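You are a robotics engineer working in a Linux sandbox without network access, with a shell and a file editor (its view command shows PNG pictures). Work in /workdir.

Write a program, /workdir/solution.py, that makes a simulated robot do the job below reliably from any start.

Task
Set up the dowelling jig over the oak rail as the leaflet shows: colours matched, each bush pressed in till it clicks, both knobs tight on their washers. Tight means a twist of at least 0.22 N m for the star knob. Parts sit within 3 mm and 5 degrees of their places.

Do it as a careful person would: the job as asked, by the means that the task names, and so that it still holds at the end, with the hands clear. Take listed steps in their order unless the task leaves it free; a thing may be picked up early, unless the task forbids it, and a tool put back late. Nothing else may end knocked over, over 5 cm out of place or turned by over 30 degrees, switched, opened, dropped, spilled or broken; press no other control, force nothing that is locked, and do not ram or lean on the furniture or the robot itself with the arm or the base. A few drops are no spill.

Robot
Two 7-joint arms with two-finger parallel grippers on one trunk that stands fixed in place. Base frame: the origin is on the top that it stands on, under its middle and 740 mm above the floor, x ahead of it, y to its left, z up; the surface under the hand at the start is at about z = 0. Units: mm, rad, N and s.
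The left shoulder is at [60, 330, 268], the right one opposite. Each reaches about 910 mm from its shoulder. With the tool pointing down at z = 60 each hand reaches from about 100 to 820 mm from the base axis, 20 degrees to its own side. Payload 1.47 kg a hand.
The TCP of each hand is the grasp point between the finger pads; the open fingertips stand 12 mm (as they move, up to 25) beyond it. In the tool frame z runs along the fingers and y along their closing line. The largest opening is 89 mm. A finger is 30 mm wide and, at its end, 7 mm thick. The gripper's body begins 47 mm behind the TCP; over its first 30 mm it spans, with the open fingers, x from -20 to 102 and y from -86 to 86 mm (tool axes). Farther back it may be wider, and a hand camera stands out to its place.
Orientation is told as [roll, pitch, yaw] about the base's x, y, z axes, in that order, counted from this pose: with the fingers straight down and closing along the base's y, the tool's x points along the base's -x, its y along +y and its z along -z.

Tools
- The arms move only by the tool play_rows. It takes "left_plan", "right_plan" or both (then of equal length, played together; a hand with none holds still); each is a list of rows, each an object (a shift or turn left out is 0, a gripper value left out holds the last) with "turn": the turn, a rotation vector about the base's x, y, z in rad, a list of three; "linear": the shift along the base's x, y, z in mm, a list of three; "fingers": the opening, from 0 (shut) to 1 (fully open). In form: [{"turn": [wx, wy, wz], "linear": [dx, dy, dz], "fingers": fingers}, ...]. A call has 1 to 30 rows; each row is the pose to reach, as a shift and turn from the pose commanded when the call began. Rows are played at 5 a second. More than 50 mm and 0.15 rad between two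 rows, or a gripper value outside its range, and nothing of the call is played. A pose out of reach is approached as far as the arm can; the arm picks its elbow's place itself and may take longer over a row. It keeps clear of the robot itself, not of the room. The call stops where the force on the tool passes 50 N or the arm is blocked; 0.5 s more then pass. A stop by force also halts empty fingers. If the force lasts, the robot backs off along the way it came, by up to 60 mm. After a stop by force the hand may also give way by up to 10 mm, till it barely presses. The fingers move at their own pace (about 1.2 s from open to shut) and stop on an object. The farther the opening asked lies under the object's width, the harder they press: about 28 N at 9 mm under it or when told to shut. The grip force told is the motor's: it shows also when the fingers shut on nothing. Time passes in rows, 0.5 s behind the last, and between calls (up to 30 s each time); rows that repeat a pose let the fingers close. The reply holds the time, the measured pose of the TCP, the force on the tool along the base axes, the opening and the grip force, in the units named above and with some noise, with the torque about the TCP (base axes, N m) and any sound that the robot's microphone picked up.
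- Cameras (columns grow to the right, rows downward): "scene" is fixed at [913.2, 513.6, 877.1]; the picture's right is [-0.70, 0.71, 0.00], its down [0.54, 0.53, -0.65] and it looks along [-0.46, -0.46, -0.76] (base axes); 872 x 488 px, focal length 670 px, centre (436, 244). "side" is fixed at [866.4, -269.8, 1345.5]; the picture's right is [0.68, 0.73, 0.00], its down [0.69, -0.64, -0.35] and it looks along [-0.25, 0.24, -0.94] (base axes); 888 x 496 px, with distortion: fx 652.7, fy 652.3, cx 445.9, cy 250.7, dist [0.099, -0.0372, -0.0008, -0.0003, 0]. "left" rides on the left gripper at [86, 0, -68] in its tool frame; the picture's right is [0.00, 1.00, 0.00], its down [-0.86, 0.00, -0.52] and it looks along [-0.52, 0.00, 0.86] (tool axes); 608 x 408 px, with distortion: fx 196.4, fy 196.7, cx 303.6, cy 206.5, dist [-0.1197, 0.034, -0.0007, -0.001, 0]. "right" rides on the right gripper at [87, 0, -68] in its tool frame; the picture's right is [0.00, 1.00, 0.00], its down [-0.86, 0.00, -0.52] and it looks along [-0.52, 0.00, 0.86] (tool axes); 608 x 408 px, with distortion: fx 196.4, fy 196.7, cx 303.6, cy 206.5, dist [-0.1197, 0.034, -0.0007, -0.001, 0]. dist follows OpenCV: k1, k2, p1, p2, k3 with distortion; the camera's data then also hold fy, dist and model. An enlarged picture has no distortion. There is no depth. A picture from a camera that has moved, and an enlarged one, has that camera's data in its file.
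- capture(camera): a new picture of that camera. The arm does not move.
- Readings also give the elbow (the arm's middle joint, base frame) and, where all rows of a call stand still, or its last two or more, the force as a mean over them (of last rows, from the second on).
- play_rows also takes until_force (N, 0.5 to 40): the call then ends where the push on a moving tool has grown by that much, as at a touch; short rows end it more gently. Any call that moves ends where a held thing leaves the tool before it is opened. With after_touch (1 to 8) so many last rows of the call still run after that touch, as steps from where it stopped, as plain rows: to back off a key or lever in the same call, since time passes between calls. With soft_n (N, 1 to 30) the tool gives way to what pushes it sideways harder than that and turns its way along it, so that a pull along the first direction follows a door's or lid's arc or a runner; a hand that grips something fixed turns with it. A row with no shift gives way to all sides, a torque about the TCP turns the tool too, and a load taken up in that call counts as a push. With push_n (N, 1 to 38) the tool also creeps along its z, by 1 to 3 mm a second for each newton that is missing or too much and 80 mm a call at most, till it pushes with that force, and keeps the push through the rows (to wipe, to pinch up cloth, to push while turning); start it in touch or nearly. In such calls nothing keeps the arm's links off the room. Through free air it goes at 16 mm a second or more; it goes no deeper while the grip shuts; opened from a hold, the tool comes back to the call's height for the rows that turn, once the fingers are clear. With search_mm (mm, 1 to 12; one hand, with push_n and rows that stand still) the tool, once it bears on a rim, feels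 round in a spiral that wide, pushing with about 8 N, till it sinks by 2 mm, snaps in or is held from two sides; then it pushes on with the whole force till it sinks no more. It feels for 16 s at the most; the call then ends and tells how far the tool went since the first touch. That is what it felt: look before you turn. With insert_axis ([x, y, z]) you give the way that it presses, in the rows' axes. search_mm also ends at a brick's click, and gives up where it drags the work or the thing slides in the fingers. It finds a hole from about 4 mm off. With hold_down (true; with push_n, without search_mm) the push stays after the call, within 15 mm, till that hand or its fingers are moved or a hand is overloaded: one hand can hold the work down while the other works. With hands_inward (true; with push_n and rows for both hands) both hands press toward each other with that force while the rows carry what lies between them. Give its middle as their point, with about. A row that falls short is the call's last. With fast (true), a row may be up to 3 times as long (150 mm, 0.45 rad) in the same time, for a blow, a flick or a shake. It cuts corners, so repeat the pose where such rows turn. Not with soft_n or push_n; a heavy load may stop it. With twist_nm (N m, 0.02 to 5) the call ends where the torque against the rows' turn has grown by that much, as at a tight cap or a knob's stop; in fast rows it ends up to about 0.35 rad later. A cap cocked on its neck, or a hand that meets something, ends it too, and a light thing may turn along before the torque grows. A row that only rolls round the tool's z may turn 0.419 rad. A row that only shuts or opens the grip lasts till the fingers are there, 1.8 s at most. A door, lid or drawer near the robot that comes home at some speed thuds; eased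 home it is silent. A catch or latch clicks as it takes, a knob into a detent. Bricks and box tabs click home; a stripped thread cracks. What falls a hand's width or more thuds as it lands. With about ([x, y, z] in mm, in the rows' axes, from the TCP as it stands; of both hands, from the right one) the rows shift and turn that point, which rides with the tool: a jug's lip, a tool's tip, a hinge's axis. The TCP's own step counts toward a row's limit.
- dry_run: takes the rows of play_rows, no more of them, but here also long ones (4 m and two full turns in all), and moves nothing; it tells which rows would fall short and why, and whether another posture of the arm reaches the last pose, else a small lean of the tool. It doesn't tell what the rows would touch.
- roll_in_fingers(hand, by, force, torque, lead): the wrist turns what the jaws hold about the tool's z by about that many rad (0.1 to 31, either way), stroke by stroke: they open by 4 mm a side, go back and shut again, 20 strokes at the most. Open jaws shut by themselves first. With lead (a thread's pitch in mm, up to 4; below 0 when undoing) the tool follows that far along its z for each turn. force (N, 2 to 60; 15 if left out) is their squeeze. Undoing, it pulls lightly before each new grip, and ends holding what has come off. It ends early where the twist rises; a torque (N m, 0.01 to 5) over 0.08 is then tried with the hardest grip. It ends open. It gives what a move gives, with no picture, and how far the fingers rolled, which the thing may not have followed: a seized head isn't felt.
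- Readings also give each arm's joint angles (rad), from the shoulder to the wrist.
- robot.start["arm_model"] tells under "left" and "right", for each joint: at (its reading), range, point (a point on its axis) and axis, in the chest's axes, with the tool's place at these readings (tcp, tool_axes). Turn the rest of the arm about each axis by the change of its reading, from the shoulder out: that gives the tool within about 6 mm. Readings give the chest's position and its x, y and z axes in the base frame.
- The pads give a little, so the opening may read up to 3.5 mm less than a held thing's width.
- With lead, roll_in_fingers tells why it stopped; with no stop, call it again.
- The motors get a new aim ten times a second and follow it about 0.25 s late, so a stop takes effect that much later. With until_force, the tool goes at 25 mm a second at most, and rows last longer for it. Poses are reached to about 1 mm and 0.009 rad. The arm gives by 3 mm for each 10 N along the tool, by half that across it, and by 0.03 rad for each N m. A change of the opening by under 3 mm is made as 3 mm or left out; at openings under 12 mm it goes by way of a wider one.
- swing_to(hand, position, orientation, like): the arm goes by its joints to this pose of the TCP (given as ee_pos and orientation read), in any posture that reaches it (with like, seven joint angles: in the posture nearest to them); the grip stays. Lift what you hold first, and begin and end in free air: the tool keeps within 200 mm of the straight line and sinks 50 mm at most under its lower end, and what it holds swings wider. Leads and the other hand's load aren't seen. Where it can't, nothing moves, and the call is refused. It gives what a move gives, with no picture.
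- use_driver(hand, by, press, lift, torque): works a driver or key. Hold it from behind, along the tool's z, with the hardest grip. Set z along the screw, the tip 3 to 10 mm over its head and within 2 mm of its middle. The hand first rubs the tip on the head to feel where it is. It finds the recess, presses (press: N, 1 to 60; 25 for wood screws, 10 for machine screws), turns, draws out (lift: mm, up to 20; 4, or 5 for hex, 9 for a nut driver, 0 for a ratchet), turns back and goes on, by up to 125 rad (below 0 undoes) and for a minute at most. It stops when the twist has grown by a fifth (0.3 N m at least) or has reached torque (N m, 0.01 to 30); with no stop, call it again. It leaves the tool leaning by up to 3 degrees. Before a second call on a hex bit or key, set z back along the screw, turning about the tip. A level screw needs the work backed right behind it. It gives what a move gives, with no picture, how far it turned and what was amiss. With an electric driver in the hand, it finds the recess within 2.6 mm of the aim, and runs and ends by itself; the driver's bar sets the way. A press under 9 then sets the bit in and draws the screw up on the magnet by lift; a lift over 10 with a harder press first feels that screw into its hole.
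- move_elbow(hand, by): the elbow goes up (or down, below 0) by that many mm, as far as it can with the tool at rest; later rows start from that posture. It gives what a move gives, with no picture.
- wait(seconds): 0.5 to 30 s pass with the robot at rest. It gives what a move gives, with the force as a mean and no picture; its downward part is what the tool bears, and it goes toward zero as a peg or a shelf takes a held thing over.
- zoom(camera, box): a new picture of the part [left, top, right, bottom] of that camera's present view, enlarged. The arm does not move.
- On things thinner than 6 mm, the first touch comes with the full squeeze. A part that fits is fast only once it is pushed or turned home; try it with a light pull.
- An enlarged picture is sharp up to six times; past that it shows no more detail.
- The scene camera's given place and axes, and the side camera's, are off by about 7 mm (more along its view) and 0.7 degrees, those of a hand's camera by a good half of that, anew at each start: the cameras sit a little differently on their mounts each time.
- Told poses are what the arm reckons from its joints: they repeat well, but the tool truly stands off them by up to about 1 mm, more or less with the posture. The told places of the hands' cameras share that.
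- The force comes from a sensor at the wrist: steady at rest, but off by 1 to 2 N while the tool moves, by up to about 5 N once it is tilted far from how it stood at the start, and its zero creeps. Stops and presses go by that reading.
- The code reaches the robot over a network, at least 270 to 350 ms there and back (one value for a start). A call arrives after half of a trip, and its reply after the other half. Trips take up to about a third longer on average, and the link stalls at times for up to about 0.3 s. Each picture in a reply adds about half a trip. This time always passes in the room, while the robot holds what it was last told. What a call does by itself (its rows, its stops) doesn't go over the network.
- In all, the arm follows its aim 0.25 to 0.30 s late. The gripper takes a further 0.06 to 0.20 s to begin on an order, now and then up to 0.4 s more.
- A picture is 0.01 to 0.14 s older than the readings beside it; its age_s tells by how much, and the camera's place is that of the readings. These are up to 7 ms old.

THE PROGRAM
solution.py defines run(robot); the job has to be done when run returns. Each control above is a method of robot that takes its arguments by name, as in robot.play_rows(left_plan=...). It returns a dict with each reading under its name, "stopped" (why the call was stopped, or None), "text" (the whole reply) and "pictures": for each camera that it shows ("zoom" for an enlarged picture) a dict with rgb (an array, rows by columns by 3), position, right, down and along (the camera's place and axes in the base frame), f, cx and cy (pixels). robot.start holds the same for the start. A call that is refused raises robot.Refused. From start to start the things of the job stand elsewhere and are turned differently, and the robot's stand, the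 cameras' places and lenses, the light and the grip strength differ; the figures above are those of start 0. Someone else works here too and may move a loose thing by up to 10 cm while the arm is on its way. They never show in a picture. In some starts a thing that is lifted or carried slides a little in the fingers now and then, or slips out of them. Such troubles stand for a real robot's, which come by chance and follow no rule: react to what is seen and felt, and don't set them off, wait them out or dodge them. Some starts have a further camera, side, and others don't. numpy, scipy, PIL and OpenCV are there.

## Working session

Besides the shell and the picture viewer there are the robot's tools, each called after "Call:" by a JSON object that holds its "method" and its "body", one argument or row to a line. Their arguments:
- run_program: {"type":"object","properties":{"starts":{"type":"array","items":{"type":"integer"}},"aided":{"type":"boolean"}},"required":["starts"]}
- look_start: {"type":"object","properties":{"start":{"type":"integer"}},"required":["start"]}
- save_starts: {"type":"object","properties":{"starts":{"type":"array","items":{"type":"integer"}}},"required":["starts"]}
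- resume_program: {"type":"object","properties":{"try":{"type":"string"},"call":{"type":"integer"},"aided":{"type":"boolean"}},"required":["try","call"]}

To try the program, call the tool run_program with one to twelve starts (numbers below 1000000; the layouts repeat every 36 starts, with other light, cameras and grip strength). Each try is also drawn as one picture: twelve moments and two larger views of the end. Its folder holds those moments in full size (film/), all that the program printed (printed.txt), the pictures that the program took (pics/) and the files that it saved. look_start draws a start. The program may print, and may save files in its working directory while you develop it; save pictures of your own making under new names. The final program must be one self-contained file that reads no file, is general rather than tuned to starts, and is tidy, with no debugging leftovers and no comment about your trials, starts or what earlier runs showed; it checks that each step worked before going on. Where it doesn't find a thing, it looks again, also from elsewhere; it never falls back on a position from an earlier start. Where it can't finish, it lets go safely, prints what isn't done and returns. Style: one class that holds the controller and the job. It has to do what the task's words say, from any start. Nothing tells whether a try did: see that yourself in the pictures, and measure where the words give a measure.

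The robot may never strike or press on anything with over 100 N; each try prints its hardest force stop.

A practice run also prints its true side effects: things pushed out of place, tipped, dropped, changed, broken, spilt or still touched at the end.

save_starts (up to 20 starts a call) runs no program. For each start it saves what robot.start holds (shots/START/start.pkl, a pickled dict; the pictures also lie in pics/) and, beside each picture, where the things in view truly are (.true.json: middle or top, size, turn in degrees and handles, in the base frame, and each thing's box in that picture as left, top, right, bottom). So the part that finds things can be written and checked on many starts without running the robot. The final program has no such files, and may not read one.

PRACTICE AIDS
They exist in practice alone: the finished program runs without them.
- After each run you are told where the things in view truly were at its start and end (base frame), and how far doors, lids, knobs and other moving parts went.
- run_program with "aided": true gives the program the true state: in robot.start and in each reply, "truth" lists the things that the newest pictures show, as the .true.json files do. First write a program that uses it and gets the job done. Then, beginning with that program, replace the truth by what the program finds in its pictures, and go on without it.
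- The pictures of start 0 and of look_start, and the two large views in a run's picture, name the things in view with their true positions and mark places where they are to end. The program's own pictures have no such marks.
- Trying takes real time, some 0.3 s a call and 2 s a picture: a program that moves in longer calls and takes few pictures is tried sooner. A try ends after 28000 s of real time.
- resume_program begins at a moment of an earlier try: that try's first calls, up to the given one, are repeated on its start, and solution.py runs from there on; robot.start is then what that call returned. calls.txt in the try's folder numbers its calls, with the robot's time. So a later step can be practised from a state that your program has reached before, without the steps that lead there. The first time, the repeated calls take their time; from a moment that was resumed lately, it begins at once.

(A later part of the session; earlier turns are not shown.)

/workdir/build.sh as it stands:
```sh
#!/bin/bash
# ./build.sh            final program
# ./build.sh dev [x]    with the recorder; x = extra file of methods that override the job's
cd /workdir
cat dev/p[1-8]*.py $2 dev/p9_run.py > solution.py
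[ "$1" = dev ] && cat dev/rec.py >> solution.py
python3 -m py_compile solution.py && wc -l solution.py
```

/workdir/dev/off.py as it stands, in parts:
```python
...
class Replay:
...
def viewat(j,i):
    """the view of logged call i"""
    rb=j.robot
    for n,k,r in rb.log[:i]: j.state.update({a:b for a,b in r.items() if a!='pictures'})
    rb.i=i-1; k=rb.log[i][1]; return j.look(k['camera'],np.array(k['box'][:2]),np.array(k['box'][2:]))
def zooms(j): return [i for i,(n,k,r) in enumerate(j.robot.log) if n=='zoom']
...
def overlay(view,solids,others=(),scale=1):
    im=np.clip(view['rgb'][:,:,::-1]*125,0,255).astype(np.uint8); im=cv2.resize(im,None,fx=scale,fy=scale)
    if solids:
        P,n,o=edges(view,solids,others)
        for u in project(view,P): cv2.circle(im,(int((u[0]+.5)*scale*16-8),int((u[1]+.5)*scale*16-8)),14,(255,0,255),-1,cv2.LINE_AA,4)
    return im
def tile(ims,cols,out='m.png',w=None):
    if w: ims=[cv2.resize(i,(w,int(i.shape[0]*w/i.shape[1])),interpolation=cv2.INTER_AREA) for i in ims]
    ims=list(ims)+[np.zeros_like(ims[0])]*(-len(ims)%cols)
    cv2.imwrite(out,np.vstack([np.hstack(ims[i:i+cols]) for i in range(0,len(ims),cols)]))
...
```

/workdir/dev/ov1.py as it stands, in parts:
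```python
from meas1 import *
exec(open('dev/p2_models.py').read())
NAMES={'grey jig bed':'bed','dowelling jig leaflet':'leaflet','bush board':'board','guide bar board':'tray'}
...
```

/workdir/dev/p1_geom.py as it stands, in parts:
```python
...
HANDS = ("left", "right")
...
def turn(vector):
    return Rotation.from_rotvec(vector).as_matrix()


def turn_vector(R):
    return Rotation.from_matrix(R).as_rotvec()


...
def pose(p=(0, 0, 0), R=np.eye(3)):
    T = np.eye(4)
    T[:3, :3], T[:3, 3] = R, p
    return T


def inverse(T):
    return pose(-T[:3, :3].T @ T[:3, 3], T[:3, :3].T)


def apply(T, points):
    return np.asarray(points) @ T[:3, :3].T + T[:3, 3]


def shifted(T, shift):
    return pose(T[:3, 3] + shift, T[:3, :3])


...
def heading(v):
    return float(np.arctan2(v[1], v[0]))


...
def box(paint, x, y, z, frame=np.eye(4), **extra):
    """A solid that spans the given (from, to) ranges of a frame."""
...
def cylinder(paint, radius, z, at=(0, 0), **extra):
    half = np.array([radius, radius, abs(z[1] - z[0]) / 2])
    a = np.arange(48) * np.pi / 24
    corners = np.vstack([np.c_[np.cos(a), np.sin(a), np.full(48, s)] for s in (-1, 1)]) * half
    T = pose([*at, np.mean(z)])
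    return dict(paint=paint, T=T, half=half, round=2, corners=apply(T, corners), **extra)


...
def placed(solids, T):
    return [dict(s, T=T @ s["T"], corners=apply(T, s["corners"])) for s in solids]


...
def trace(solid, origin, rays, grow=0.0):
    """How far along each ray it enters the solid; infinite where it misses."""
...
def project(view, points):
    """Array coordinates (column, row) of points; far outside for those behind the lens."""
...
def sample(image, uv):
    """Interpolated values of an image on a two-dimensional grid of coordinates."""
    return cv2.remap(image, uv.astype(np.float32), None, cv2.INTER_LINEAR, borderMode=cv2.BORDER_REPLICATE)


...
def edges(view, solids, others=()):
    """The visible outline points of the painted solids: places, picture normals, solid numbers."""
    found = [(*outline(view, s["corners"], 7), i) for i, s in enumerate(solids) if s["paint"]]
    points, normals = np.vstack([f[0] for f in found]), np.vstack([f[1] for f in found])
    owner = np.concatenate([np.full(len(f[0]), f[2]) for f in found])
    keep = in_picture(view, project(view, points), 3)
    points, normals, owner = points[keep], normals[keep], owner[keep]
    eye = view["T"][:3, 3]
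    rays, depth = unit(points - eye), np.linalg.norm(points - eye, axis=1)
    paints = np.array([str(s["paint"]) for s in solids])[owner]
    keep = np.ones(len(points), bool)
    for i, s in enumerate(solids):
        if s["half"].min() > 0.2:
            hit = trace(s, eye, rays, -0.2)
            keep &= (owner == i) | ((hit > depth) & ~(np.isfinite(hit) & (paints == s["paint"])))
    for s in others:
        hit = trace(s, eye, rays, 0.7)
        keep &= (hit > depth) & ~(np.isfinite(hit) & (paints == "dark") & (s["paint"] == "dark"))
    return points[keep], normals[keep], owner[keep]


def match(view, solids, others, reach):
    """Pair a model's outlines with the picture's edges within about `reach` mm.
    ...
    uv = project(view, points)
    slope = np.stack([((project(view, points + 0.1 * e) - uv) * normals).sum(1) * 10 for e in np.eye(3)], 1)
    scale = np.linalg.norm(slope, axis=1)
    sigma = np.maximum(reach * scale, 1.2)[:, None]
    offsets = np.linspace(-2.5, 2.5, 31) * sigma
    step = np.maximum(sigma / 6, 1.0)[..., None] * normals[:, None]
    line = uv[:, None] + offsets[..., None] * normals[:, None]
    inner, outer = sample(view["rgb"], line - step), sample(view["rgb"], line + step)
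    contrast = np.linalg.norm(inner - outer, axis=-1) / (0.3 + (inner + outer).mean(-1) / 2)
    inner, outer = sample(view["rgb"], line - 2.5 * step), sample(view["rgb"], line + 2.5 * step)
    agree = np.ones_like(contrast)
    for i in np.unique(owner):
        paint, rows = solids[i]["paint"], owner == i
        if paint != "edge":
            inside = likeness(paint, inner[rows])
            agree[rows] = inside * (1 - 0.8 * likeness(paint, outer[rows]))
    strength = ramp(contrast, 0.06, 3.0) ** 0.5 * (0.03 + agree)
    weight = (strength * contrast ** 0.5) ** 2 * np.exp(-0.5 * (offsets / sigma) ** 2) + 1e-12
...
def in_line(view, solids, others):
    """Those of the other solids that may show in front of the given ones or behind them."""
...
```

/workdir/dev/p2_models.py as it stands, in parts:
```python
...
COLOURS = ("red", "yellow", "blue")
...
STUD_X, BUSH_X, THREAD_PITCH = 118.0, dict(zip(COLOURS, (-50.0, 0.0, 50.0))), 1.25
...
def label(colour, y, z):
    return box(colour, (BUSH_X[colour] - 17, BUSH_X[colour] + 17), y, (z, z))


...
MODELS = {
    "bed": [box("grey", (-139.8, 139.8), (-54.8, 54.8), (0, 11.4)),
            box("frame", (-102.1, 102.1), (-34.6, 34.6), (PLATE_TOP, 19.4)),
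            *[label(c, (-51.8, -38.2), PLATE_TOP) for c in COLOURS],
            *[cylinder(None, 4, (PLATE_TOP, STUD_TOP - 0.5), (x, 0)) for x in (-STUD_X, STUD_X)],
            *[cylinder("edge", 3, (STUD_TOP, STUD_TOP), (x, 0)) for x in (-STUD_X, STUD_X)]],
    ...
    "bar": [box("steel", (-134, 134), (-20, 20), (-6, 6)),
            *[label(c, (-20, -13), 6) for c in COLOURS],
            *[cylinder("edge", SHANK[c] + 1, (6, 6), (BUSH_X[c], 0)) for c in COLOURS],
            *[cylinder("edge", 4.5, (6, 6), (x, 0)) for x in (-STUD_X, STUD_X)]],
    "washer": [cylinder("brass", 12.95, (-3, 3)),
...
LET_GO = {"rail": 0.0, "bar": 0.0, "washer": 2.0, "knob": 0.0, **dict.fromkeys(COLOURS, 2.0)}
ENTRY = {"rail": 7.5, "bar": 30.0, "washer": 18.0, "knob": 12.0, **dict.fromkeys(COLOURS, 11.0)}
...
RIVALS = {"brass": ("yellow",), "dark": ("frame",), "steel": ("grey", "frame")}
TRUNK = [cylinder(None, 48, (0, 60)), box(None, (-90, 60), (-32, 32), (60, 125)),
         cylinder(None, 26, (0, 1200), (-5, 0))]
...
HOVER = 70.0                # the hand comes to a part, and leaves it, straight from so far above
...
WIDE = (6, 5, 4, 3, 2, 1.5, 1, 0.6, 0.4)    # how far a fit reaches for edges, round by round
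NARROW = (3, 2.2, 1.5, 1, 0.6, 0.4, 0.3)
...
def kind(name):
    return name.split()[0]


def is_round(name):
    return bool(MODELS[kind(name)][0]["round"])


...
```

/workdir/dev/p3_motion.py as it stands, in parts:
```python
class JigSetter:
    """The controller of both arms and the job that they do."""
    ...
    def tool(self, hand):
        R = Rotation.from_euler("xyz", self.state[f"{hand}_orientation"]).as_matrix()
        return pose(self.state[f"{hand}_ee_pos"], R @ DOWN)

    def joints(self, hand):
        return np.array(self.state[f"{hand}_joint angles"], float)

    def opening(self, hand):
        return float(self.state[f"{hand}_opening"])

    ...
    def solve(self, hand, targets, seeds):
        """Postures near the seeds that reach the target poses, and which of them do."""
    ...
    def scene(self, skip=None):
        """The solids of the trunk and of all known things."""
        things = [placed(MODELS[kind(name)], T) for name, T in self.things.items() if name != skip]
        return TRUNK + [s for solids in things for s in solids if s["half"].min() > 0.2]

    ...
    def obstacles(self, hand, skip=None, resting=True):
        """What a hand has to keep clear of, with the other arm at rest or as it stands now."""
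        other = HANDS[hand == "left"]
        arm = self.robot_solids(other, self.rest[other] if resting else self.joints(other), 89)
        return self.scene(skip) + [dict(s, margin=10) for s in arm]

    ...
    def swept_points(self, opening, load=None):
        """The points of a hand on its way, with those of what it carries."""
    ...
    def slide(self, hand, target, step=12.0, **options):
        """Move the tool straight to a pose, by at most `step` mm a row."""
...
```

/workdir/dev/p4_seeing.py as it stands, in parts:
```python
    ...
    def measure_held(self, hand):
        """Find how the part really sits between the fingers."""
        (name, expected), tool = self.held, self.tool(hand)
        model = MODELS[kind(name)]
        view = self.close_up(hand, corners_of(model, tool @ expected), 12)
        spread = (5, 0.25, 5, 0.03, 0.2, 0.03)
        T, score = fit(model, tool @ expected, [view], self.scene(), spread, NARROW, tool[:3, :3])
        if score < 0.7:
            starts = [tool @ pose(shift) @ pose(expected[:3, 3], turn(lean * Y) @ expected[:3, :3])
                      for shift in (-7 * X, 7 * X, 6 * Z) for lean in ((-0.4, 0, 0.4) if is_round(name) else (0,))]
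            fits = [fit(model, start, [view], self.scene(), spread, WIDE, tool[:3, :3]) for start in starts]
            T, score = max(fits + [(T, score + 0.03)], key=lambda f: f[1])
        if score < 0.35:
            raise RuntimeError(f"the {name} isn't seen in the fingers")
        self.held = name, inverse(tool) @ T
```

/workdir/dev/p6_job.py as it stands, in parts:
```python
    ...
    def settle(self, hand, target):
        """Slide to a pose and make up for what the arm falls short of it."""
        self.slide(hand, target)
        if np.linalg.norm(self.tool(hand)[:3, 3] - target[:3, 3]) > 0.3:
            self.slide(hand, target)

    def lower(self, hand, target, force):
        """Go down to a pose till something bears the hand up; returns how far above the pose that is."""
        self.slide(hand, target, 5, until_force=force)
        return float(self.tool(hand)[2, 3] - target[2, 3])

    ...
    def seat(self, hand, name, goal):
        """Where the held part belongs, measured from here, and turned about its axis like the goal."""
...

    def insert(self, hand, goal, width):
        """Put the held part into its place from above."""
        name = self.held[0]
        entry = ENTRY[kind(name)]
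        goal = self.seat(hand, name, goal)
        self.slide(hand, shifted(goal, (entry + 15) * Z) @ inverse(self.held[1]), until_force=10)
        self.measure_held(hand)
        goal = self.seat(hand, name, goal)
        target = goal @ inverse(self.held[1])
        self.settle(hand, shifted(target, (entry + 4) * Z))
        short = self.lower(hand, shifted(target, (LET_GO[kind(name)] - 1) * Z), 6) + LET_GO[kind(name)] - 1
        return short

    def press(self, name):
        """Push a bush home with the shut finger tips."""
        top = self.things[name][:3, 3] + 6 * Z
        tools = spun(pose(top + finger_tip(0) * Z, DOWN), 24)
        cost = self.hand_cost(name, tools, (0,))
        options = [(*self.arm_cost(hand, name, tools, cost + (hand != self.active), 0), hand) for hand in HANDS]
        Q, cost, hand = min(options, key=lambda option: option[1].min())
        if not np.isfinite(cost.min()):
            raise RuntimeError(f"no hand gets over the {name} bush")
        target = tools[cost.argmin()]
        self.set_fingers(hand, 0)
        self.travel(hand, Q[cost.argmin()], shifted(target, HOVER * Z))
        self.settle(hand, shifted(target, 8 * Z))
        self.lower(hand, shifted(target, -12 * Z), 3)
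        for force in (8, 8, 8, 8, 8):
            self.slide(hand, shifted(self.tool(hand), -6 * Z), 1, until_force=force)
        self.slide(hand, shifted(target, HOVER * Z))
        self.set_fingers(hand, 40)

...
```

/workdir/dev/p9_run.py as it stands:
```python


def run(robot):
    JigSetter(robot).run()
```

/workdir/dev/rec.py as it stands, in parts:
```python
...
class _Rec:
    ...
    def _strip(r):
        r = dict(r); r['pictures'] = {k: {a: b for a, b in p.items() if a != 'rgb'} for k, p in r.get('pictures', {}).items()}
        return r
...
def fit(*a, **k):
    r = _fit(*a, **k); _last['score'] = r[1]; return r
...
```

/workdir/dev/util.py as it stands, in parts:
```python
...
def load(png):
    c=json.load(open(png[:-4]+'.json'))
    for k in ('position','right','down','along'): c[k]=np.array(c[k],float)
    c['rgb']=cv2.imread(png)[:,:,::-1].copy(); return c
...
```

View /workdir/m.png

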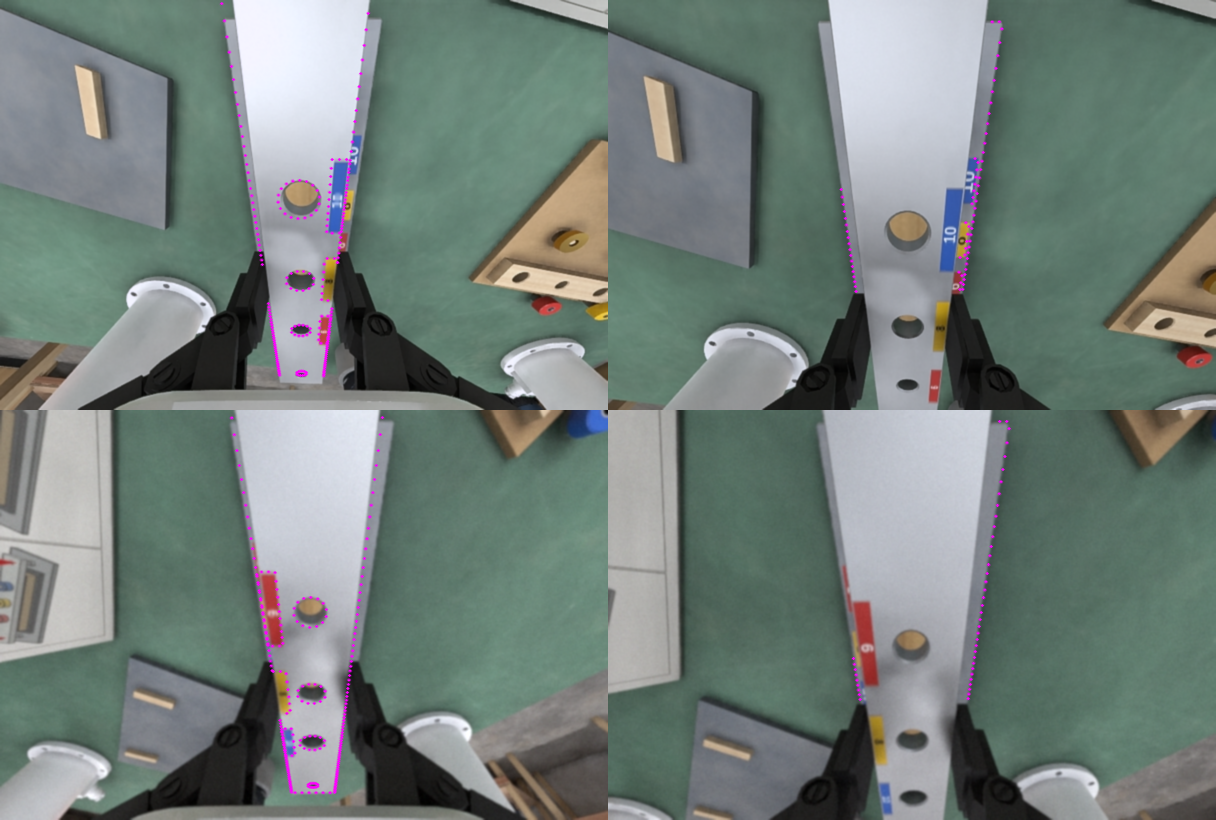

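```bash
cd /workdir && python3 - <<'E'
import json,glob
f=sorted(glob.glob('shots/15/pics/*scene*.true.json'))[0]
d=json.load(open(f))
for t in (d if isinstance(d,list) else d['things']): print({k:v for k,v in t.items() if k not in('box',)})
E
ls runs/009_start15 runs/009_start15/pics | head -20; cat dev/meas3.py
```

```text
{'name': 'grey jig bed', 'centre': [272.0, 173.0, 33.0], 'size': [280.0, 110.0, 66.0], 'yaw': 12.0, 'tilt': 0, 'foot_top_z': [0.0, 66.0]}
{'name': 'oak rail', 'centre': [257.0, 424.0, 21.0], 'size': [180.0, 45.0, 24.0], 'yaw': -98.0, 'tilt': 0, 'foot_top_z': [9.0, 33.0]}
{'name': 'guide bar', 'centre': [336.0, 443.0, 23.0], 'size': [268.0, 40.0, 12.0], 'yaw': -98.0, 'tilt': 0, 'foot_top_z': [17.0, 29.0]}
{'name': 'thick washer', 'centre': [297.0, -125.0, 20.0], 'size': [26.0, 26.0, 6.0], 'yaw': -90.0, 'tilt': 0, 'foot_top_z': [17.0, 23.0]}
{'name': 'thick washer', 'centre': [297.0, -215.0, 20.0], 'size': [26.0, 26.0, 6.0], 'yaw': -90.0, 'tilt': 0, 'foot_top_z': [17.0, 23.0]}
{'name': 'red drill bush', 'centre': [199.0, -193.0, 12.0], 'size': [26.0, 26.0, 23.0], 'yaw': -1.0, 'tilt': 0, 'foot_top_z': [0.0, 23.0]}
{'name': 'yellow drill bush', 'centre': [215.0, -256.0, 21.0], 'size': [26.0, 26.0, 23.0], 'yaw': 13.0, 'tilt': 9, 'foot_top_z': [8.0, 35.0]}
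{'name': 'blue drill bush', 'centre': [346.0, -169.0, 21.0], 'size': [26.0, 26.0, 23.0], 'yaw': -83.0, 'tilt': 0, 'foot_top_z': [9.0, 32.0]}
{'name': 'star knob', 'centre': [389.0, -114.0, 24.0], 'size': [42.0, 36.0, 29.0], 'yaw': -145.0, 'tilt': 0, 'foot_top_z': [9.0, 38.0]}
{'name': 'star knob', 'centre': [378.0, -260.0, 24.0], 'size': [42.0, 36.0, 29.0], 'yaw': -13.0, 'tilt': 0, 'foot_top_z': [9.0, 38.0]}
{'name': 'dowelling jig leaflet', 'centre': [543.0, 107.0, 133.0], 'size': [420.0, 193.0, 265.0], 'yaw': -88.0, 'tilt': 0, 'foot_top_z': [0.0, 265.0]}
{'name': 'bush board', 'centre': [300.0, -170.0, 11.0], 'size': [190.0, 180.0, 22.0], 'yaw': -90.0, 'tilt': 0, 'foot_top_z': [0.0, 22.0]}
{'name': 'guide bar board', 'centre': [301.0, 448.0, 9.0], 'size': [280.0, 150.0, 17.0], 'yaw': -98.0, 'tilt': 0, 'foot_top_z': [0.0, 17.0]}
runs/009_start15:
calls.txt
film
film.png
log.pkl
out.txt
pics
printed.txt
snaps.pkl
solution.py

runs/009_start15/pics:
000_left.json
000_left.png
000_right.json
000_right.png
000_scene.json
000_scene.png
000_side.json
000_side.png
from meas1 import *
st,L=runlog('runs/005_start0')
D={f.split('/')[-1][:3]:(r,f) for n,k,r,f in L if f}
g=mkview(load('runs/005_start0/pics/000_left.png'))['gain']
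cal=pickle.load(open('dev/cal005.pkl','rb'))
V={k:mkview(load(D[k][1]),g) for k in D}
for v in V.values(): v['T']=v['T']@P6(cal,'c')
def run(keys,model,x,rs=(2,2,1.5,1,.7,.5,.4,.3,.3)):
    sc=lambda x:[(V[k],placed(model(x),P6(x,'o')),()) for k in keys]
    x=bundle(sc,x,rs); return [draw(*s) for s in sc(x)]
ims=[]
ims+=run(['031','039','047'],lambda x:[box('wood',(-x['L'],x['L']),(-x['W'],x['W']),(0,9)),box('edge',(-x['rl'],x['rl']),(x['r0'],x['r1']),(22,22))]+[cylinder('edge',x['hr'],(22,22),(s*x['hx'],x['hy'])) for s in (1,)],dict(ox=230,oy=0,oc=180,L=95,W=90,rl=85,r0=-77,r1=-43,hr=8,hx=60,hy=-60))[:1]
bush=lambda p:(lambda x:[cylinder(p,x['r'],(x['z0'],x['z1'])),cylinder('edge',x['ring'],(x['z1'],x['z1'])),cylinder('dark',x['bore'],(x['z1'],x['z1']))])
ims+=run(['028','036','044'],bush('red'),dict(ox=230,oy=60,r=13,z0=22,z1=34,ring=4.2,bore=3.2))[:1]
ims+=run(['029','037','045'],bush('blue'),dict(ox=290,oy=60,r=13,z0=22,z1=34,ring=6.2,bore=5.2))[1:2]
ims+=run(['030','038','046'],bush('yellow'),dict(ox=158,oy=97,r=13,z0=11,z1=23,ring=5.2,bore=4.2))[:1]
ims+=run(['026','034','042'],lambda x:[cylinder('brass',x['r'],(x['z0'],x['z1'])),cylinder('edge',x['bore'],(x['z1'],x['z1']))],dict(ox=275,oy=3,r=13,z0=17,z1=23,bore=4.3))[:1]
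def knob(x):
    s=[cylinder('dark',x['hub'],(9,x['z0']))]+[cylinder('dark',x['lr'],(x['z0'],x['z1']),(x['lc']*np.cos(a),x['lc']*np.sin(a))) for a in np.arange(6)*np.pi/3]
    return s+[cylinder('dark',x['core'],(x['z0'],x['z1']))]
ims+=run(['027','035','043'],knob,dict(ox=267,oy=-47,oc=-3,hub=9,z0=24,z1=38,lr=5,lc=15.5,core=16))[:1]
cv2.imwrite('m.png',np.vstack([np.hstack(ims[:3]),np.hstack(ims[3:])]))
c=load(D['043'][1]); T=V['043']['T']; c.update(position=T[:3,3],right=T[:3,0],down=T[:3,1],along=T[:3,2])
a=rect(c,[267,-47,38],[1,0,0],[0,-1,0],(-28,28),(-28,28),10,5)
c=load('runs/002_start0/pics/008_zoom.png'); t=np.radians(-166)
b=rect(c,[808,13,9],[np.cos(t),np.sin(t),0],[np.sin(t),-np.cos(t),0],(-170,170),(-93.3,93.3),3,10)
cv2.imwrite('m2.png',np.hstack([a,b[:560]]))
```

```bash
cd /workdir && cat >> dev/off.py <<'E'
def state_at(d,method,n=-1,name=None):
    """a JigSetter with the beliefs it had on entering the n-th call of a method"""
    j=JigSetter(Replay(d)); sn=pickle.load(open(d+'/snaps.pkl','rb'))
    s=[x for x in sn if x['method']==method and (name is None or any(isinstance(a,str) and a==name for a in x['args']))][n]
    for k in ('things','held','mount','done','active','bare','bench'): setattr(j,k,s[k])
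    j.calibrated=set(HANDS); j.snap=s
    for n_,k,r in j.robot.log[:s['i']]: j.state.update({a:b for a,b in r.items() if a!='pictures'})
    j.next_zooms=[i for i in zooms(j) if i>=s['i']]
    return j
def rect(view,T,xs,ys,z,scale):
    """the plane z of frame T as the view shows it"""
    u,v=np.meshgrid(np.arange(*xs,1/scale),np.arange(*ys,1/scale)[::-1])
    return np.clip(sample(view['rgb'],project(view,apply(T,np.dstack([u,v,u*0+z]))))[:,:,::-1]*115,0,255).astype(np.uint8)
def dimfit(make,x,items,rs=(1.5,1,.7,.5,.4,.3,.3),prior=1.0):
    """fit named dimensions; items = [(views, T, others, spread)], each with its own pose"""
    keys=list(x); x0=np.array([x[k] for k in keys],float); v=x0.copy(); Ts=[it[1] for it in items]
    for reach in rs:
        n=len(keys)+6*len(items); N=np.zeros((n,n)); b=np.zeros(n)
        N[:len(keys),:len(keys)]=np.eye(len(keys))/prior**2; b[:len(keys)]=-(v-x0)/prior**2
        m0=make(dict(zip(keys,v)))
        for q,(views,T0,others,spread) in enumerate(items):
            T=Ts[q]; sl=slice(len(keys)+6*q,len(keys)+6*q+6); P=np.diag(1/np.square(spread))
            N[sl,sl]+=P; b[sl]-=P@np.r_[T[:3,3]-T0[:3,3],turn_vector(T[:3,:3]@T0[:3,:3].T)]
            for view in views:
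                sol=placed(m0,T); hid=in_line(view,sol,others+view['own']+view['robot'])
                _,_,owner=edges(view,sol,hid); pts,across,shift,sup=match(view,sol,hid,reach)
                w=np.sqrt(sup/(1+(shift/reach)**2)/8)/max(.15,.4*reach)
                J=np.zeros((len(pts),n)); J[:,sl]=np.c_[across,np.cross(pts-T[:3,3],across)]
                for c in range(len(keys)):
                    m1=placed(make(dict(zip(keys,v+0.05*np.eye(len(keys))[c]))),T)
                    for i in np.unique(owner):
                        r=owner==i; a,b_=sol[i],m1[i]
                        loc=apply(inverse(a['T']),pts[r])/np.maximum(a['half'],1e-6)*b_['half']
                        J[r,c]=((apply(b_['T'],loc)-pts[r])*across[r]).sum(1)/0.05
                J*=w[:,None]; N+=J.T@J; b+=J.T@(shift*w)
        s=np.linalg.solve(N,b); v+=s[:len(keys)]
        for q in range(len(items)):
            d=s[len(keys)+6*q:][:6]; Ts[q]=pose(Ts[q][:3,3]+d[:3],turn(d[3:])@Ts[q][:3,:3])
    sd=np.sqrt(np.diag(np.linalg.inv(N)))
    print(' '.join('%s=%.2f(%.2f)'%(k,a,e) for k,a,e in zip(keys,v,sd)))
    return dict(zip(keys,v)),Ts
E
cat > /tmp/a.py <<'E'
exec(open('/workdir/dev/off.py').read())
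ims=[]
for d in ('runs/009_start15','runs/009_start20'):
    j=state_at(d,'glance',0,'bar'); v=viewat(j,j.next_zooms[0])
    T=j.things['bar'].copy(); T[2,3]=23; T[:3,:3]=turn(heading(T[:3,0])*Z)
    T,s=fit(MODELS['bar'],T,[v],j.scene('bar'),(4,4,.1,.001,.001,.1),NARROW)
    im=rect(v,T,(-145,145),(-30,30),6,4.5)
    for x in range(-140,141,10): cv2.line(im,(int((x+145)*4.5),0),(int((x+145)*4.5),8+8*(x%50==0)),(0,0,255))
    for y in range(-20,21,10): cv2.line(im,(0,int((30-y)*4.5)),(12,int((30-y)*4.5)),(0,0,255))
    ims.append(im)
tile(ims,1)
E
python3 /tmp/a.py
```

```text
(no output)
```

View /workdir/m.png

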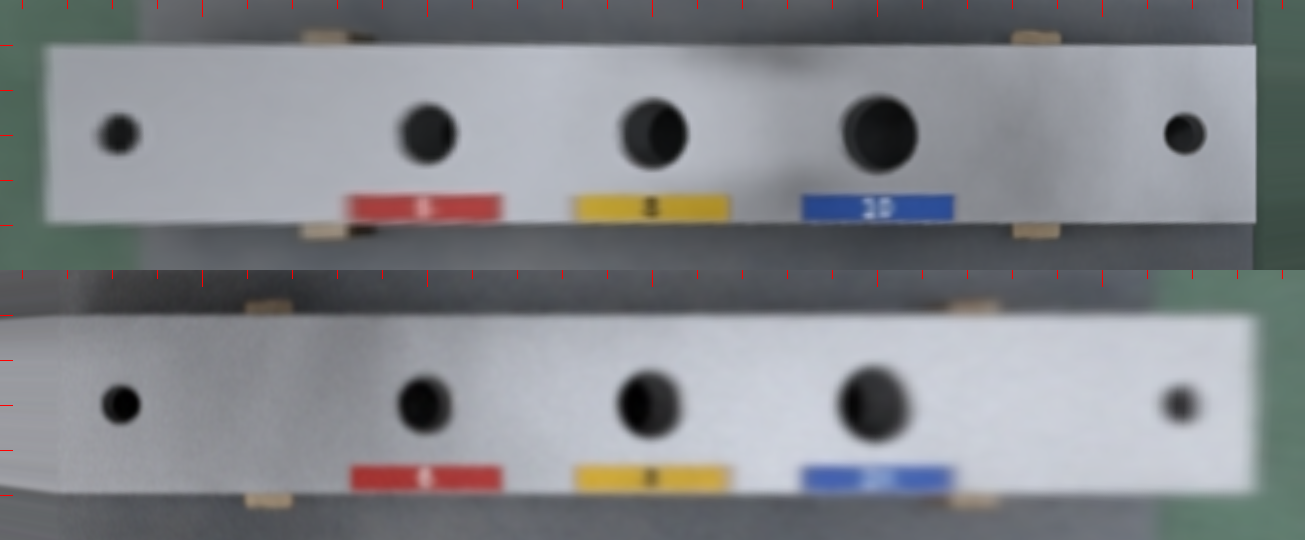

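```bash
cd /workdir && cat > /tmp/a.py <<'E'
exec(open('/workdir/dev/off.py').read())
def bar(x):
    return [box("steel", (-x['L'], x['L']), (-x['W'], x['W']), (-6, 6)),
            *[box(c,(BUSH_X[c]-x['ll'],BUSH_X[c]+x['ll']), (x['y0'], x['y1']), (6,6)) for c in COLOURS],
            *[cylinder("edge", x['r']+i, (6, 6), (BUSH_X[c], 0)) for i,c in enumerate(COLOURS)],
            *[cylinder("edge", x['rs'], (6, 6), (s, 0)) for s in (-STUD_X, STUD_X)]]
items=[];rails=[]
for d in ('runs/009_start15','runs/009_start20'):
    j=state_at(d,'glance',0,'bar'); v=viewat(j,j.next_zooms[0])
    T=j.things['bar'].copy(); T[2,3]=23; T[:3,:3]=turn(heading(T[:3,0])*Z)
    T,s=fit(MODELS['bar'],T,[v],j.scene('bar'),(4,4,.1,.001,.001,.1),NARROW)
    items.append(([v],T,j.scene('bar'),(2,2,.5,.003,.003,.02)))
    v=viewat(j,j.next_zooms[1]); j2=state_at(d,'measure_held',-1)
    items.append(([v],v['tool']@j2.held[1],[],(2,2,2,.03,.03,.02)))
x,Ts=dimfit(bar,dict(L=134,W=20,ll=17,y0=-19.5,y1=-13.3,r=6.7,rs=4.6),items)
for it,T in zip(items,Ts): print((inverse(it[0][0]['tool'])@T)[:3,3],T[:3,3]-it[1][:3,3])
tile([overlay(it[0][0],placed(bar(x),T),it[0][0]['own']) for it,T in zip(items,Ts)],2)
E
python3 /tmp/a.py
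```

```text
L=134.18(0.19) W=19.96(0.04) ll=16.53(0.12) y0=-19.47(0.07) y1=-13.74(0.07) r=6.07(0.05) rs=3.88(0.08)
[ 0.33  2.49 90.87] [ 0.01 -0.1  -0.01]
[ 1.12  0.15 20.4 ] [-0.15 -0.63  0.06]
[ 1.35 -2.35 89.16] [-0.29  0.24 -0.  ]
[ 1.23 -0.45 18.92] [-0.64  0.35  0.35]
```

View /workdir/m.png

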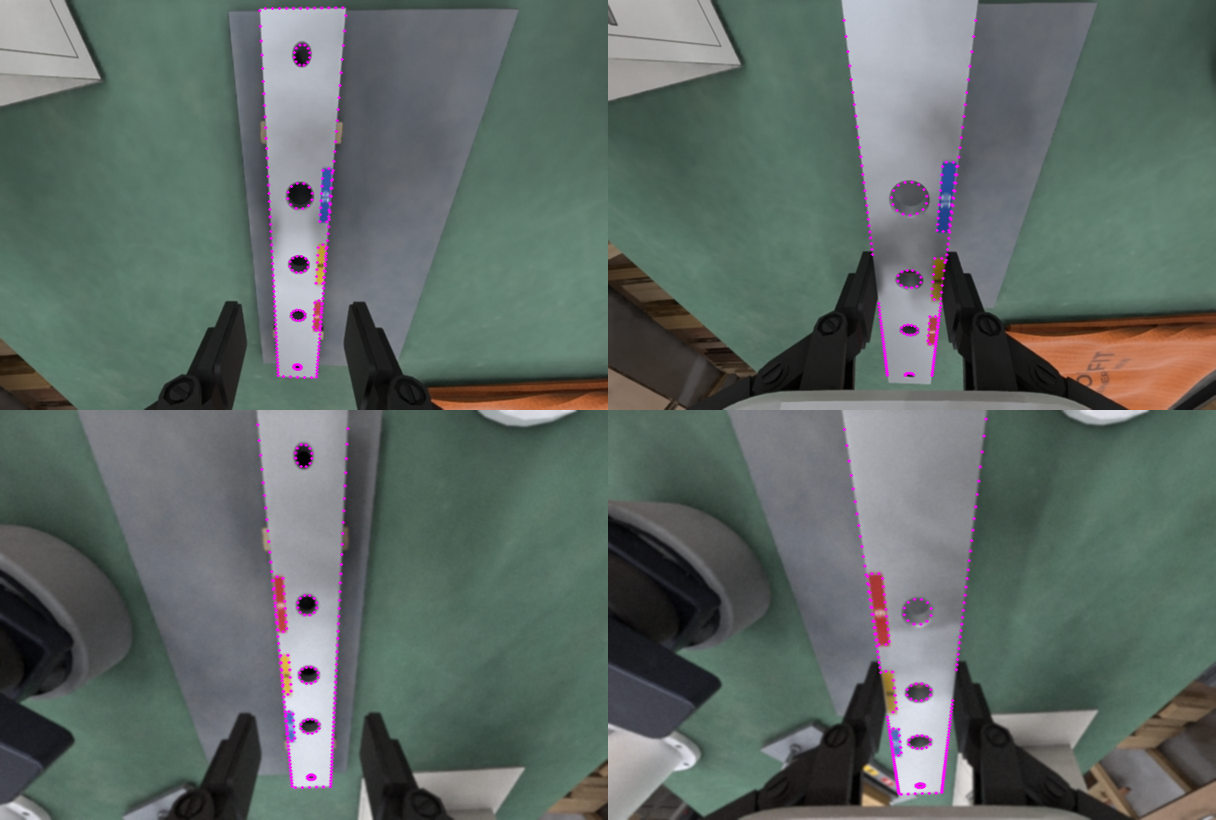

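```bash
cd /workdir && python3 - <<'E'
s=open('dev/p1_geom.py').read()
s=s.replace("""    contrast = np.linalg.norm(inner - outer, axis=-1) / (0.3 + (inner + outer).mean(-1) / 2)
""","""    light = cv2.dilate((inner + outer).mean(-1) / 2, np.ones((1, 13)))
    contrast = np.linalg.norm(inner - outer, axis=-1) / (0.2 + 0.85 * light)
""")
open('dev/p1_geom.py','w').write(s)
E
python3 /tmp/a.py; cat dev/fingerfit.py; ls runs
```

```text
L=134.14(0.18) W=19.94(0.04) ll=16.52(0.12) y0=-19.44(0.07) y1=-13.72(0.07) r=6.15(0.05) rs=3.96(0.07)
[ 0.36  2.49 90.85] [ 0.   -0.14  0.02]
[ 1.22  0.16 20.31] [-0.17 -0.72  0.15]
[ 1.36 -2.36 89.19] [-0.22  0.19 -0.03]
[ 1.26 -0.44 18.87] [-0.66  0.37  0.4 ]
exec(open('/workdir/dev/off.py').read())
C=[]
for st in (0,7,8,4,23):
    d=f'runs/008_start{st}'; j=JigSetter(Replay(d)); log=j.robot.log; tr=truths(log)
    b=[t for n,t in tr if n=='bed'][0]; bed0=pose(np.array(b['centre'])*(1,1,0),turn(np.radians(b['yaw'])*Z))
    for i0 in [i for i,(n,k,r) in enumerate(log) if n=='play_rows' and 'fingers' in str(k)]:
        shots=[]; o=[]
        for n,i in enumerate([i for i in zooms(j) if i>i0][:6]):
            v=viewat(j,i); shots.append((v,n%2==0)); o.append(j.opening(v['hand']))
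        C.append(dict(st=st,shots=shots,bed=bed0,bed0=bed0,mount=np.eye(4),gone=np.zeros(13),o=np.array(o)))
def fm(p,o):
    M=hand_model(o)[:8]; tip=finger_tip(o)-.6
    for k,s in ((0,-1),(4,1)): M[k]=box('dark',(-14.8-p[0],14.8+p[1]),(s*(o/2-p[2]),s*(o/2+7.25+p[3])),(tip-35.3-p[5],tip+p[4])); M[k+1]=box('dark',(-8,8),(s*(o/2+6),s*(o/2+14.4+p[6])),(tip-45,tip-10.3+p[7]))
    return M
p=np.zeros(8); N=13*len(C)+8
sig=np.r_[np.tile([12,12,.4,.001,.001,.05]+[2.5]*3+[.005]*3+[.3],len(C)),[1,.3,.3,1,1,1,1,1]]
for reach in (7,6,5,4,3,2.2,1.5,1,.7,.5,.4,.4,.3,.3,.3,.3):
    A=np.diag(1/sig**2); g=-A@np.r_[np.concatenate([c['gone'] for c in C]),p]
    for ci,c in enumerate(C):
        c['rms']=[]
        for view,f in c['shots']:
            view.update(T=view['told']@c['mount'],doubt=.15 if f else .6); R,eye=view['T'][:3,:3],view['T'][:3,3]
            o=c['o'].mean()+c['gone'][12]
            solids=placed(fm(p,o),view['tool']) if f else placed(MODELS['bed'],c['bed'])
            others=[] if f else in_line(view,solids,view['own']+view['robot'])
            P,ac,sh,su=match(view,solids,others,reach); w=np.sqrt(su/(1+(sh/reach)**2)/8)/max(.4*reach,view['doubt'])
            c['rms'].append(np.sqrt((sh**2*w*w).sum()/(w*w).sum()))
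            J=np.zeros((len(P),N)); k=13*ci
            J[:,k+6:k+9]=-ac@R; J[:,k+9:k+12]=-np.cross(P-eye,ac)@R
            if f:
                q=apply(inverse(view['tool']),P); a=ac@view['tool'][:3,:3]; s=np.sign(q[:,1]); y=np.abs(q[:,1]); e=1e-3
                J[:,k+12]=a[:,1]*s/2
                tip=finger_tip(o)-.6; on=lambda v,t: np.abs(v-t)<e
                J[:,-8]=-a[:,0]*on(q[:,0],-14.8-p[0]); J[:,-7]=a[:,0]*on(q[:,0],14.8+p[1]); J[:,-6]=-a[:,1]*s*on(y,o/2-p[2]); J[:,-5]=a[:,1]*s*on(y,o/2+7.25+p[3]); J[:,-4]=a[:,2]*on(q[:,2],tip+p[4])
                J[:,-3]=-a[:,2]*on(q[:,2],tip-35.3-p[5]); J[:,-2]=a[:,1]*s*on(y,o/2+14.4+p[6]); J[:,-1]=a[:,2]*on(q[:,2],tip-10.3+p[7])
                if reach>1: J[:,-8:]=0
            else: J[:,k:k+3]=ac; J[:,k+3:k+6]=np.cross(P-c['bed'][:3,3],ac)
            J*=w[:,None]; A+=J.T@J; g+=J.T@(sh*w)
    s=np.linalg.solve(A,g); p+=s[-8:]
    for ci,c in enumerate(C):
        t=s[13*ci:13*ci+13]; c['gone']+=t; c['bed']=pose(c['bed'][:3,3]+t[:3],turn(t[3:6])@c['bed'][:3,:3]); c['mount']=c['mount']@pose(t[6:9],turn(t[9:12]))
print('shape',p,np.sqrt(np.diag(np.linalg.inv(A)))[-8:])
for c in C: print(c['st'],c['shots'][0][0]['hand'],c['gone'][:3],c['gone'][6:9],c['gone'][9:12]*1e3,'%.2f'%c['gone'][12],c['o'][::2],np.array(c['rms']))
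tile([overlay(c['shots'][0][0],placed(fm(p,c['o'].mean()+c['gone'][12]),c['shots'][0][0]['tool']),scale=2)[:,:608] for c in C[:2]],2)
002_start0
004_start0
005_start0
006_start0
006_start1
006_start2
006_start3
006_start4
006_start6
007_start0
007_start1
007_start14
007_start17
007_start18
007_start19
007_start2
007_start23
007_start4
007_start6
007_start7
007_start8
008_start0
008_start23
008_start4
008_start7
008_start8
009_start15
009_start20
```

```bash
cd /workdir && cat >> /tmp/a.py <<'E'
for it,T in list(zip(items,Ts))[:2]:
    v=it[0][0]
    for cx in (50,118):
        ys=np.arange(-11,11.1,.5); P=np.c_[ys*0+cx,ys,ys*0+6]
        print(cx,(sample(v['rgb'],project(v,apply(T,P))[None])[0].mean(1)*10).round().astype(int))
E
python3 /tmp/a.py
```

```text
L=134.14(0.18) W=19.94(0.04) ll=16.52(0.12) y0=-19.44(0.07) y1=-13.72(0.07) r=6.15(0.05) rs=3.96(0.07)
[ 0.36  2.49 90.85] [ 0.   -0.14  0.02]
[ 1.22  0.16 20.31] [-0.17 -0.72  0.15]
[ 1.36 -2.36 89.19] [-0.22  0.19 -0.03]
[ 1.26 -0.44 18.87] [-0.66  0.37  0.4 ]
50 [12 12 13 12  9  7  5  3  2  2  2  2  2  2  2  2  2  2  2  2  2  2  2  2  2  2  2  2  2  2  2  2  2  2  1  2  2  4  6  8 10 12 13 13 13]
118 [14 14 14 14 14 14 14 14 14 14 14 14 13  9  5  3  3  3  3  3  3  3  3  2  2  2  1  1  2  3  5  8 12 14 15 15 15 15 15 15 15 15 15 15 15]
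50 [10 10 10 10  7  6  6  6  7  6  6  6  6  6  6  6  6  6  6  6  6  6  7  7  7  7  7  7  7  7  7  7  7  7  7  7  7  7  7  8 10 12 13 13 13]
118 [14 14 14 14 14 14 14 14 14 14 14 14 14 14 14 14 14 15 15 15 15 15 15 15 15 15 15 15 15 15 15 15 15 16 16 16 16 16 16 16 16 16 16 16 16]
```

```bash
cd /workdir && time python3 dev/fingerfit.py
```

```text
shape [ 0.55 -0.11 -0.26  0.37  0.6   0.39 -0.29 -0.01] [0.34 0.23 0.08 0.11 0.35 0.25 0.08 0.22]
0 right [ 1.47 -0.39  0.25] [ 0.41  0.42 -2.54] [ 5.52 -0.43  1.09] -0.20 [40.9 40.9 40.9] [0.13 0.17 0.26 0.24 0.2  0.25]
0 left [ 0.38 -0.61  0.08] [ 0.09  3.93 -1.52] [-3.27 -2.07  3.74] 0.00 [40. 40. 40.] [0.17 0.16 0.16 0.19 0.19 0.17]
7 right [-0.4   0.34 -0.14] [ 2.02  1.91 -4.59] [-0.16  2.08 -0.47] 0.15 [39.6 39.6 39.6] [0.12 0.19 0.28 0.17 0.15 0.22]
7 left [ 0.24  0.93 -0.08] [-3.95  0.62  0.97] [-3.91  2.05 -2.39] -0.00 [39.9 39.9 39.9] [0.22 0.13 0.23 0.23 0.05 0.22]
8 right [ 0.35  0.48 -0.32] [-0.88  2.63 -5.59] [-3.46 -7.61 -2.39] 0.14 [40. 40. 40.] [0.12 0.25 0.2  0.18 0.19 0.22]
8 left [ 0.2  -0.53 -0.17] [ 0.76 -1.97  1.61] [7.21 0.81 7.41] 0.30 [39.6 39.6 39.6] [0.17 0.14 0.18 0.24 0.08 0.25]
4 right [-0.17  0.59 -0.03] [-2.52 -5.04  6.99] [11.68 -1.81  4.18] -0.05 [40.1 40.1 40.1] [0.06 0.15 0.15 0.18 0.12 0.22]
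4 left [ 0.11 -0.28  0.17] [-1.91  5.37  0.8 ] [ 9.06 -3.39 -8.49] -0.23 [40.5 40.5 40.5] [0.2  0.17 0.28 0.17 0.06 0.17]
23 right [ 0.08  0.91 -0.38] [-2.39 -4.67 -5.58] [3.61 1.38 0.99] 0.08 [40.8 40.8 40.8] [0.09 0.22 0.2  0.23 0.32 0.2 ]
23 left [ 0.85 -0.01 -0.03] [-0.83  0.69 -2.04] [-10.24   1.4   -0.16] -0.06 [40. 40. 40.] [0.13 0.14 0.14 0.2  0.23 0.19]
real	0m6.025s
user	0m9.608s
sys	0m0.285s
```

```bash
cd /workdir && head -4 runs/009_start15/calls.txt | cut -c1-200; tail -3 runs/009_start15/calls.txt | cut -c1-200
python3 - <<'E'
s=open('dev/p1_geom.py').read()
s=s.replace("""    for s in others:
        hit = trace(s, eye, rays, 0.7)
        keep &= (hit > depth) & ~(np.isfinite(hit) & (paints == "dark") & (s["paint"] == "dark"))
""","""    for s in others:
        hit = trace(s, eye, rays, 0.7)
        keep &= (hit > depth) & ~(np.isfinite(hit) & (paints == LOST_AGAINST.get(s["paint"], "")))
""")
open('dev/p1_geom.py','w').write(s)
s=open('dev/p2_models.py').read()
s=s.replace("""*[label(c, (-20, -13), 6) for c in COLOURS],""","""*[label(c, (-19.5, -13.6), 6) for c in COLOURS],""")
s=s.replace("SHANK[c] + 1, (6, 6)","SHANK[c] + 0.4, (6, 6)").replace("""cylinder("edge", 4.5, (6, 6)""","""cylinder("edge", 4.4, (6, 6)""")
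s=s.replace("(BUSH_X[colour] - 17, BUSH_X[colour] + 17)","(BUSH_X[colour] - 16.8, BUSH_X[colour] + 16.8)")
s=s.replace("""TRUNK = [""","""LOST_AGAINST = {"dark": "dark", "grey": "steel"}    # a background's paint -> the paint whose outline it blurs
TRUNK = [""")
open('dev/p2_models.py','w').write(s)

s=open('dev/p4_seeing.py').read()
old=s[s.index("        spread = (5, 0.25, 5, 0.03, 0.2, 0.03)"):s.index("        if score < 0.35:")]
new='''        spread, axes = (4, 0.25, 4, 0.012, 0.15, 0.008 if not is_round(name) else 0.03), tool[:3, :3]
        fits = [fit(model, tool @ expected, [view], self.scene(), spread, NARROW[skip:], axes) for skip in (3, 0)]
        if max(score for _, score in fits) < 0.7:
            starts = [tool @ pose(shift) @ pose(expected[:3, 3], turn(lean * Y) @ expected[:3, :3])
                      for shift in (-7 * X, 7 * X, 6 * Z) for lean in ((-0.4, 0, 0.4) if is_round(name) else (0,))]
            fits += [fit(model, start, [view], self.scene(), spread, WIDE, axes) for start in starts]
        T, score = max(fits, key=lambda f: f[1] + 0.02 * (f is fits[0]))
'''
s=s.replace(old,new)
open('dev/p4_seeing.py','w').write(s)

s=open('dev/p6_job.py').read()
old=s[s.index("    def insert(self"):s.index("    def press(self")]
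new='''    def look_past(self, hand, name, goal):
        """Measure a long part's place from beside it, since the part hides it from straight above."""
        over, now = self.tool(hand), self.joints(hand)
        targets = np.array([shifted(over, side * goal[:3, 1]) for side in (-80, 80, -55, 55, 0)])
        Q, reached = self.solve(hand, targets, np.tile(now, (len(targets), 1)))
        room = self.room(hand, Q, self.obstacles(hand), *self.swept_points(self.opening(hand), self.held))
        self.slide(hand, targets[np.argmax(reached & (room > -8))], 20)
        return self.seat(hand, name, goal)

    def insert(self, hand, goal, width):
        """Put the held part into its place from above."""
        name = self.held[0]
        entry = ENTRY[kind(name)]
        if is_round(name):
            goal = self.seat(hand, name, goal)
        else:
            goal = self.look_past(hand, name, goal)
            self.slide(hand, shifted(goal, HOVER * Z) @ inverse(self.held[1]), 20)
        self.slide(hand, shifted(goal, (entry + 15) * Z) @ inverse(self.held[1]), until_force=10)
        self.measure_held(hand)
        if is_round(name):
            goal = self.seat(hand, name, goal)
        target = goal @ inverse(self.held[1])
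        self.settle(hand, shifted(target, (entry + 4) * Z))
        short = self.lower(hand, shifted(target, (LET_GO[kind(name)] - 1) * Z), 6) + LET_GO[kind(name)] - 1
        return short

'''
s=s.replace(old,new)
open('dev/p6_job.py','w').write(s)
E
cat > dev/resume.py <<'E'

# ---- development resume: continue from a snapshot of an earlier try
def _resumed(rec, run_dir, method, name, nth=0):
    log = _pickle.load(open(run_dir + '/log.pkl', 'rb'))
    snap = [s for s in _pickle.load(open(run_dir + '/snaps.pkl', 'rb')) if s['method'] == method and (name is None or any(isinstance(a, str) and a == name for a in s['args']))][nth]
    now, first = rec.start, dict(log[0][2])
    first['pictures'] = {c: dict(p, rgb=cv2.imread(log[0][2].get('dir', run_dir) + '/pics/000_%s.png' % c)[:, :, ::-1]) for c, p in first['pictures'].items()}
    rec.start = first; rec.log[0] = ('start', {}, dict(rec._strip(first), dir=log[0][2].get('dir', run_dir)))
    job = JigSetter(rec)
    job.state.update({k: v for k, v in now.items() if k != 'pictures'})
    for k in ('things', 'held', 'mount', 'done', 'active', 'bare', 'bench'): setattr(job, k, snap[k])
    job.calibrated, job.surveys = set(HANDS), 1
    return job, snap
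E
./build.sh dev
```

```text
1 1.2 s play_rows
2 2.5 s play_rows
3 6.2 s swing_to
4 7.8 s swing_to
101 169.4 s swing_to
102 169.8 s zoom
103 170.3 s zoom
1553 solution.py
```

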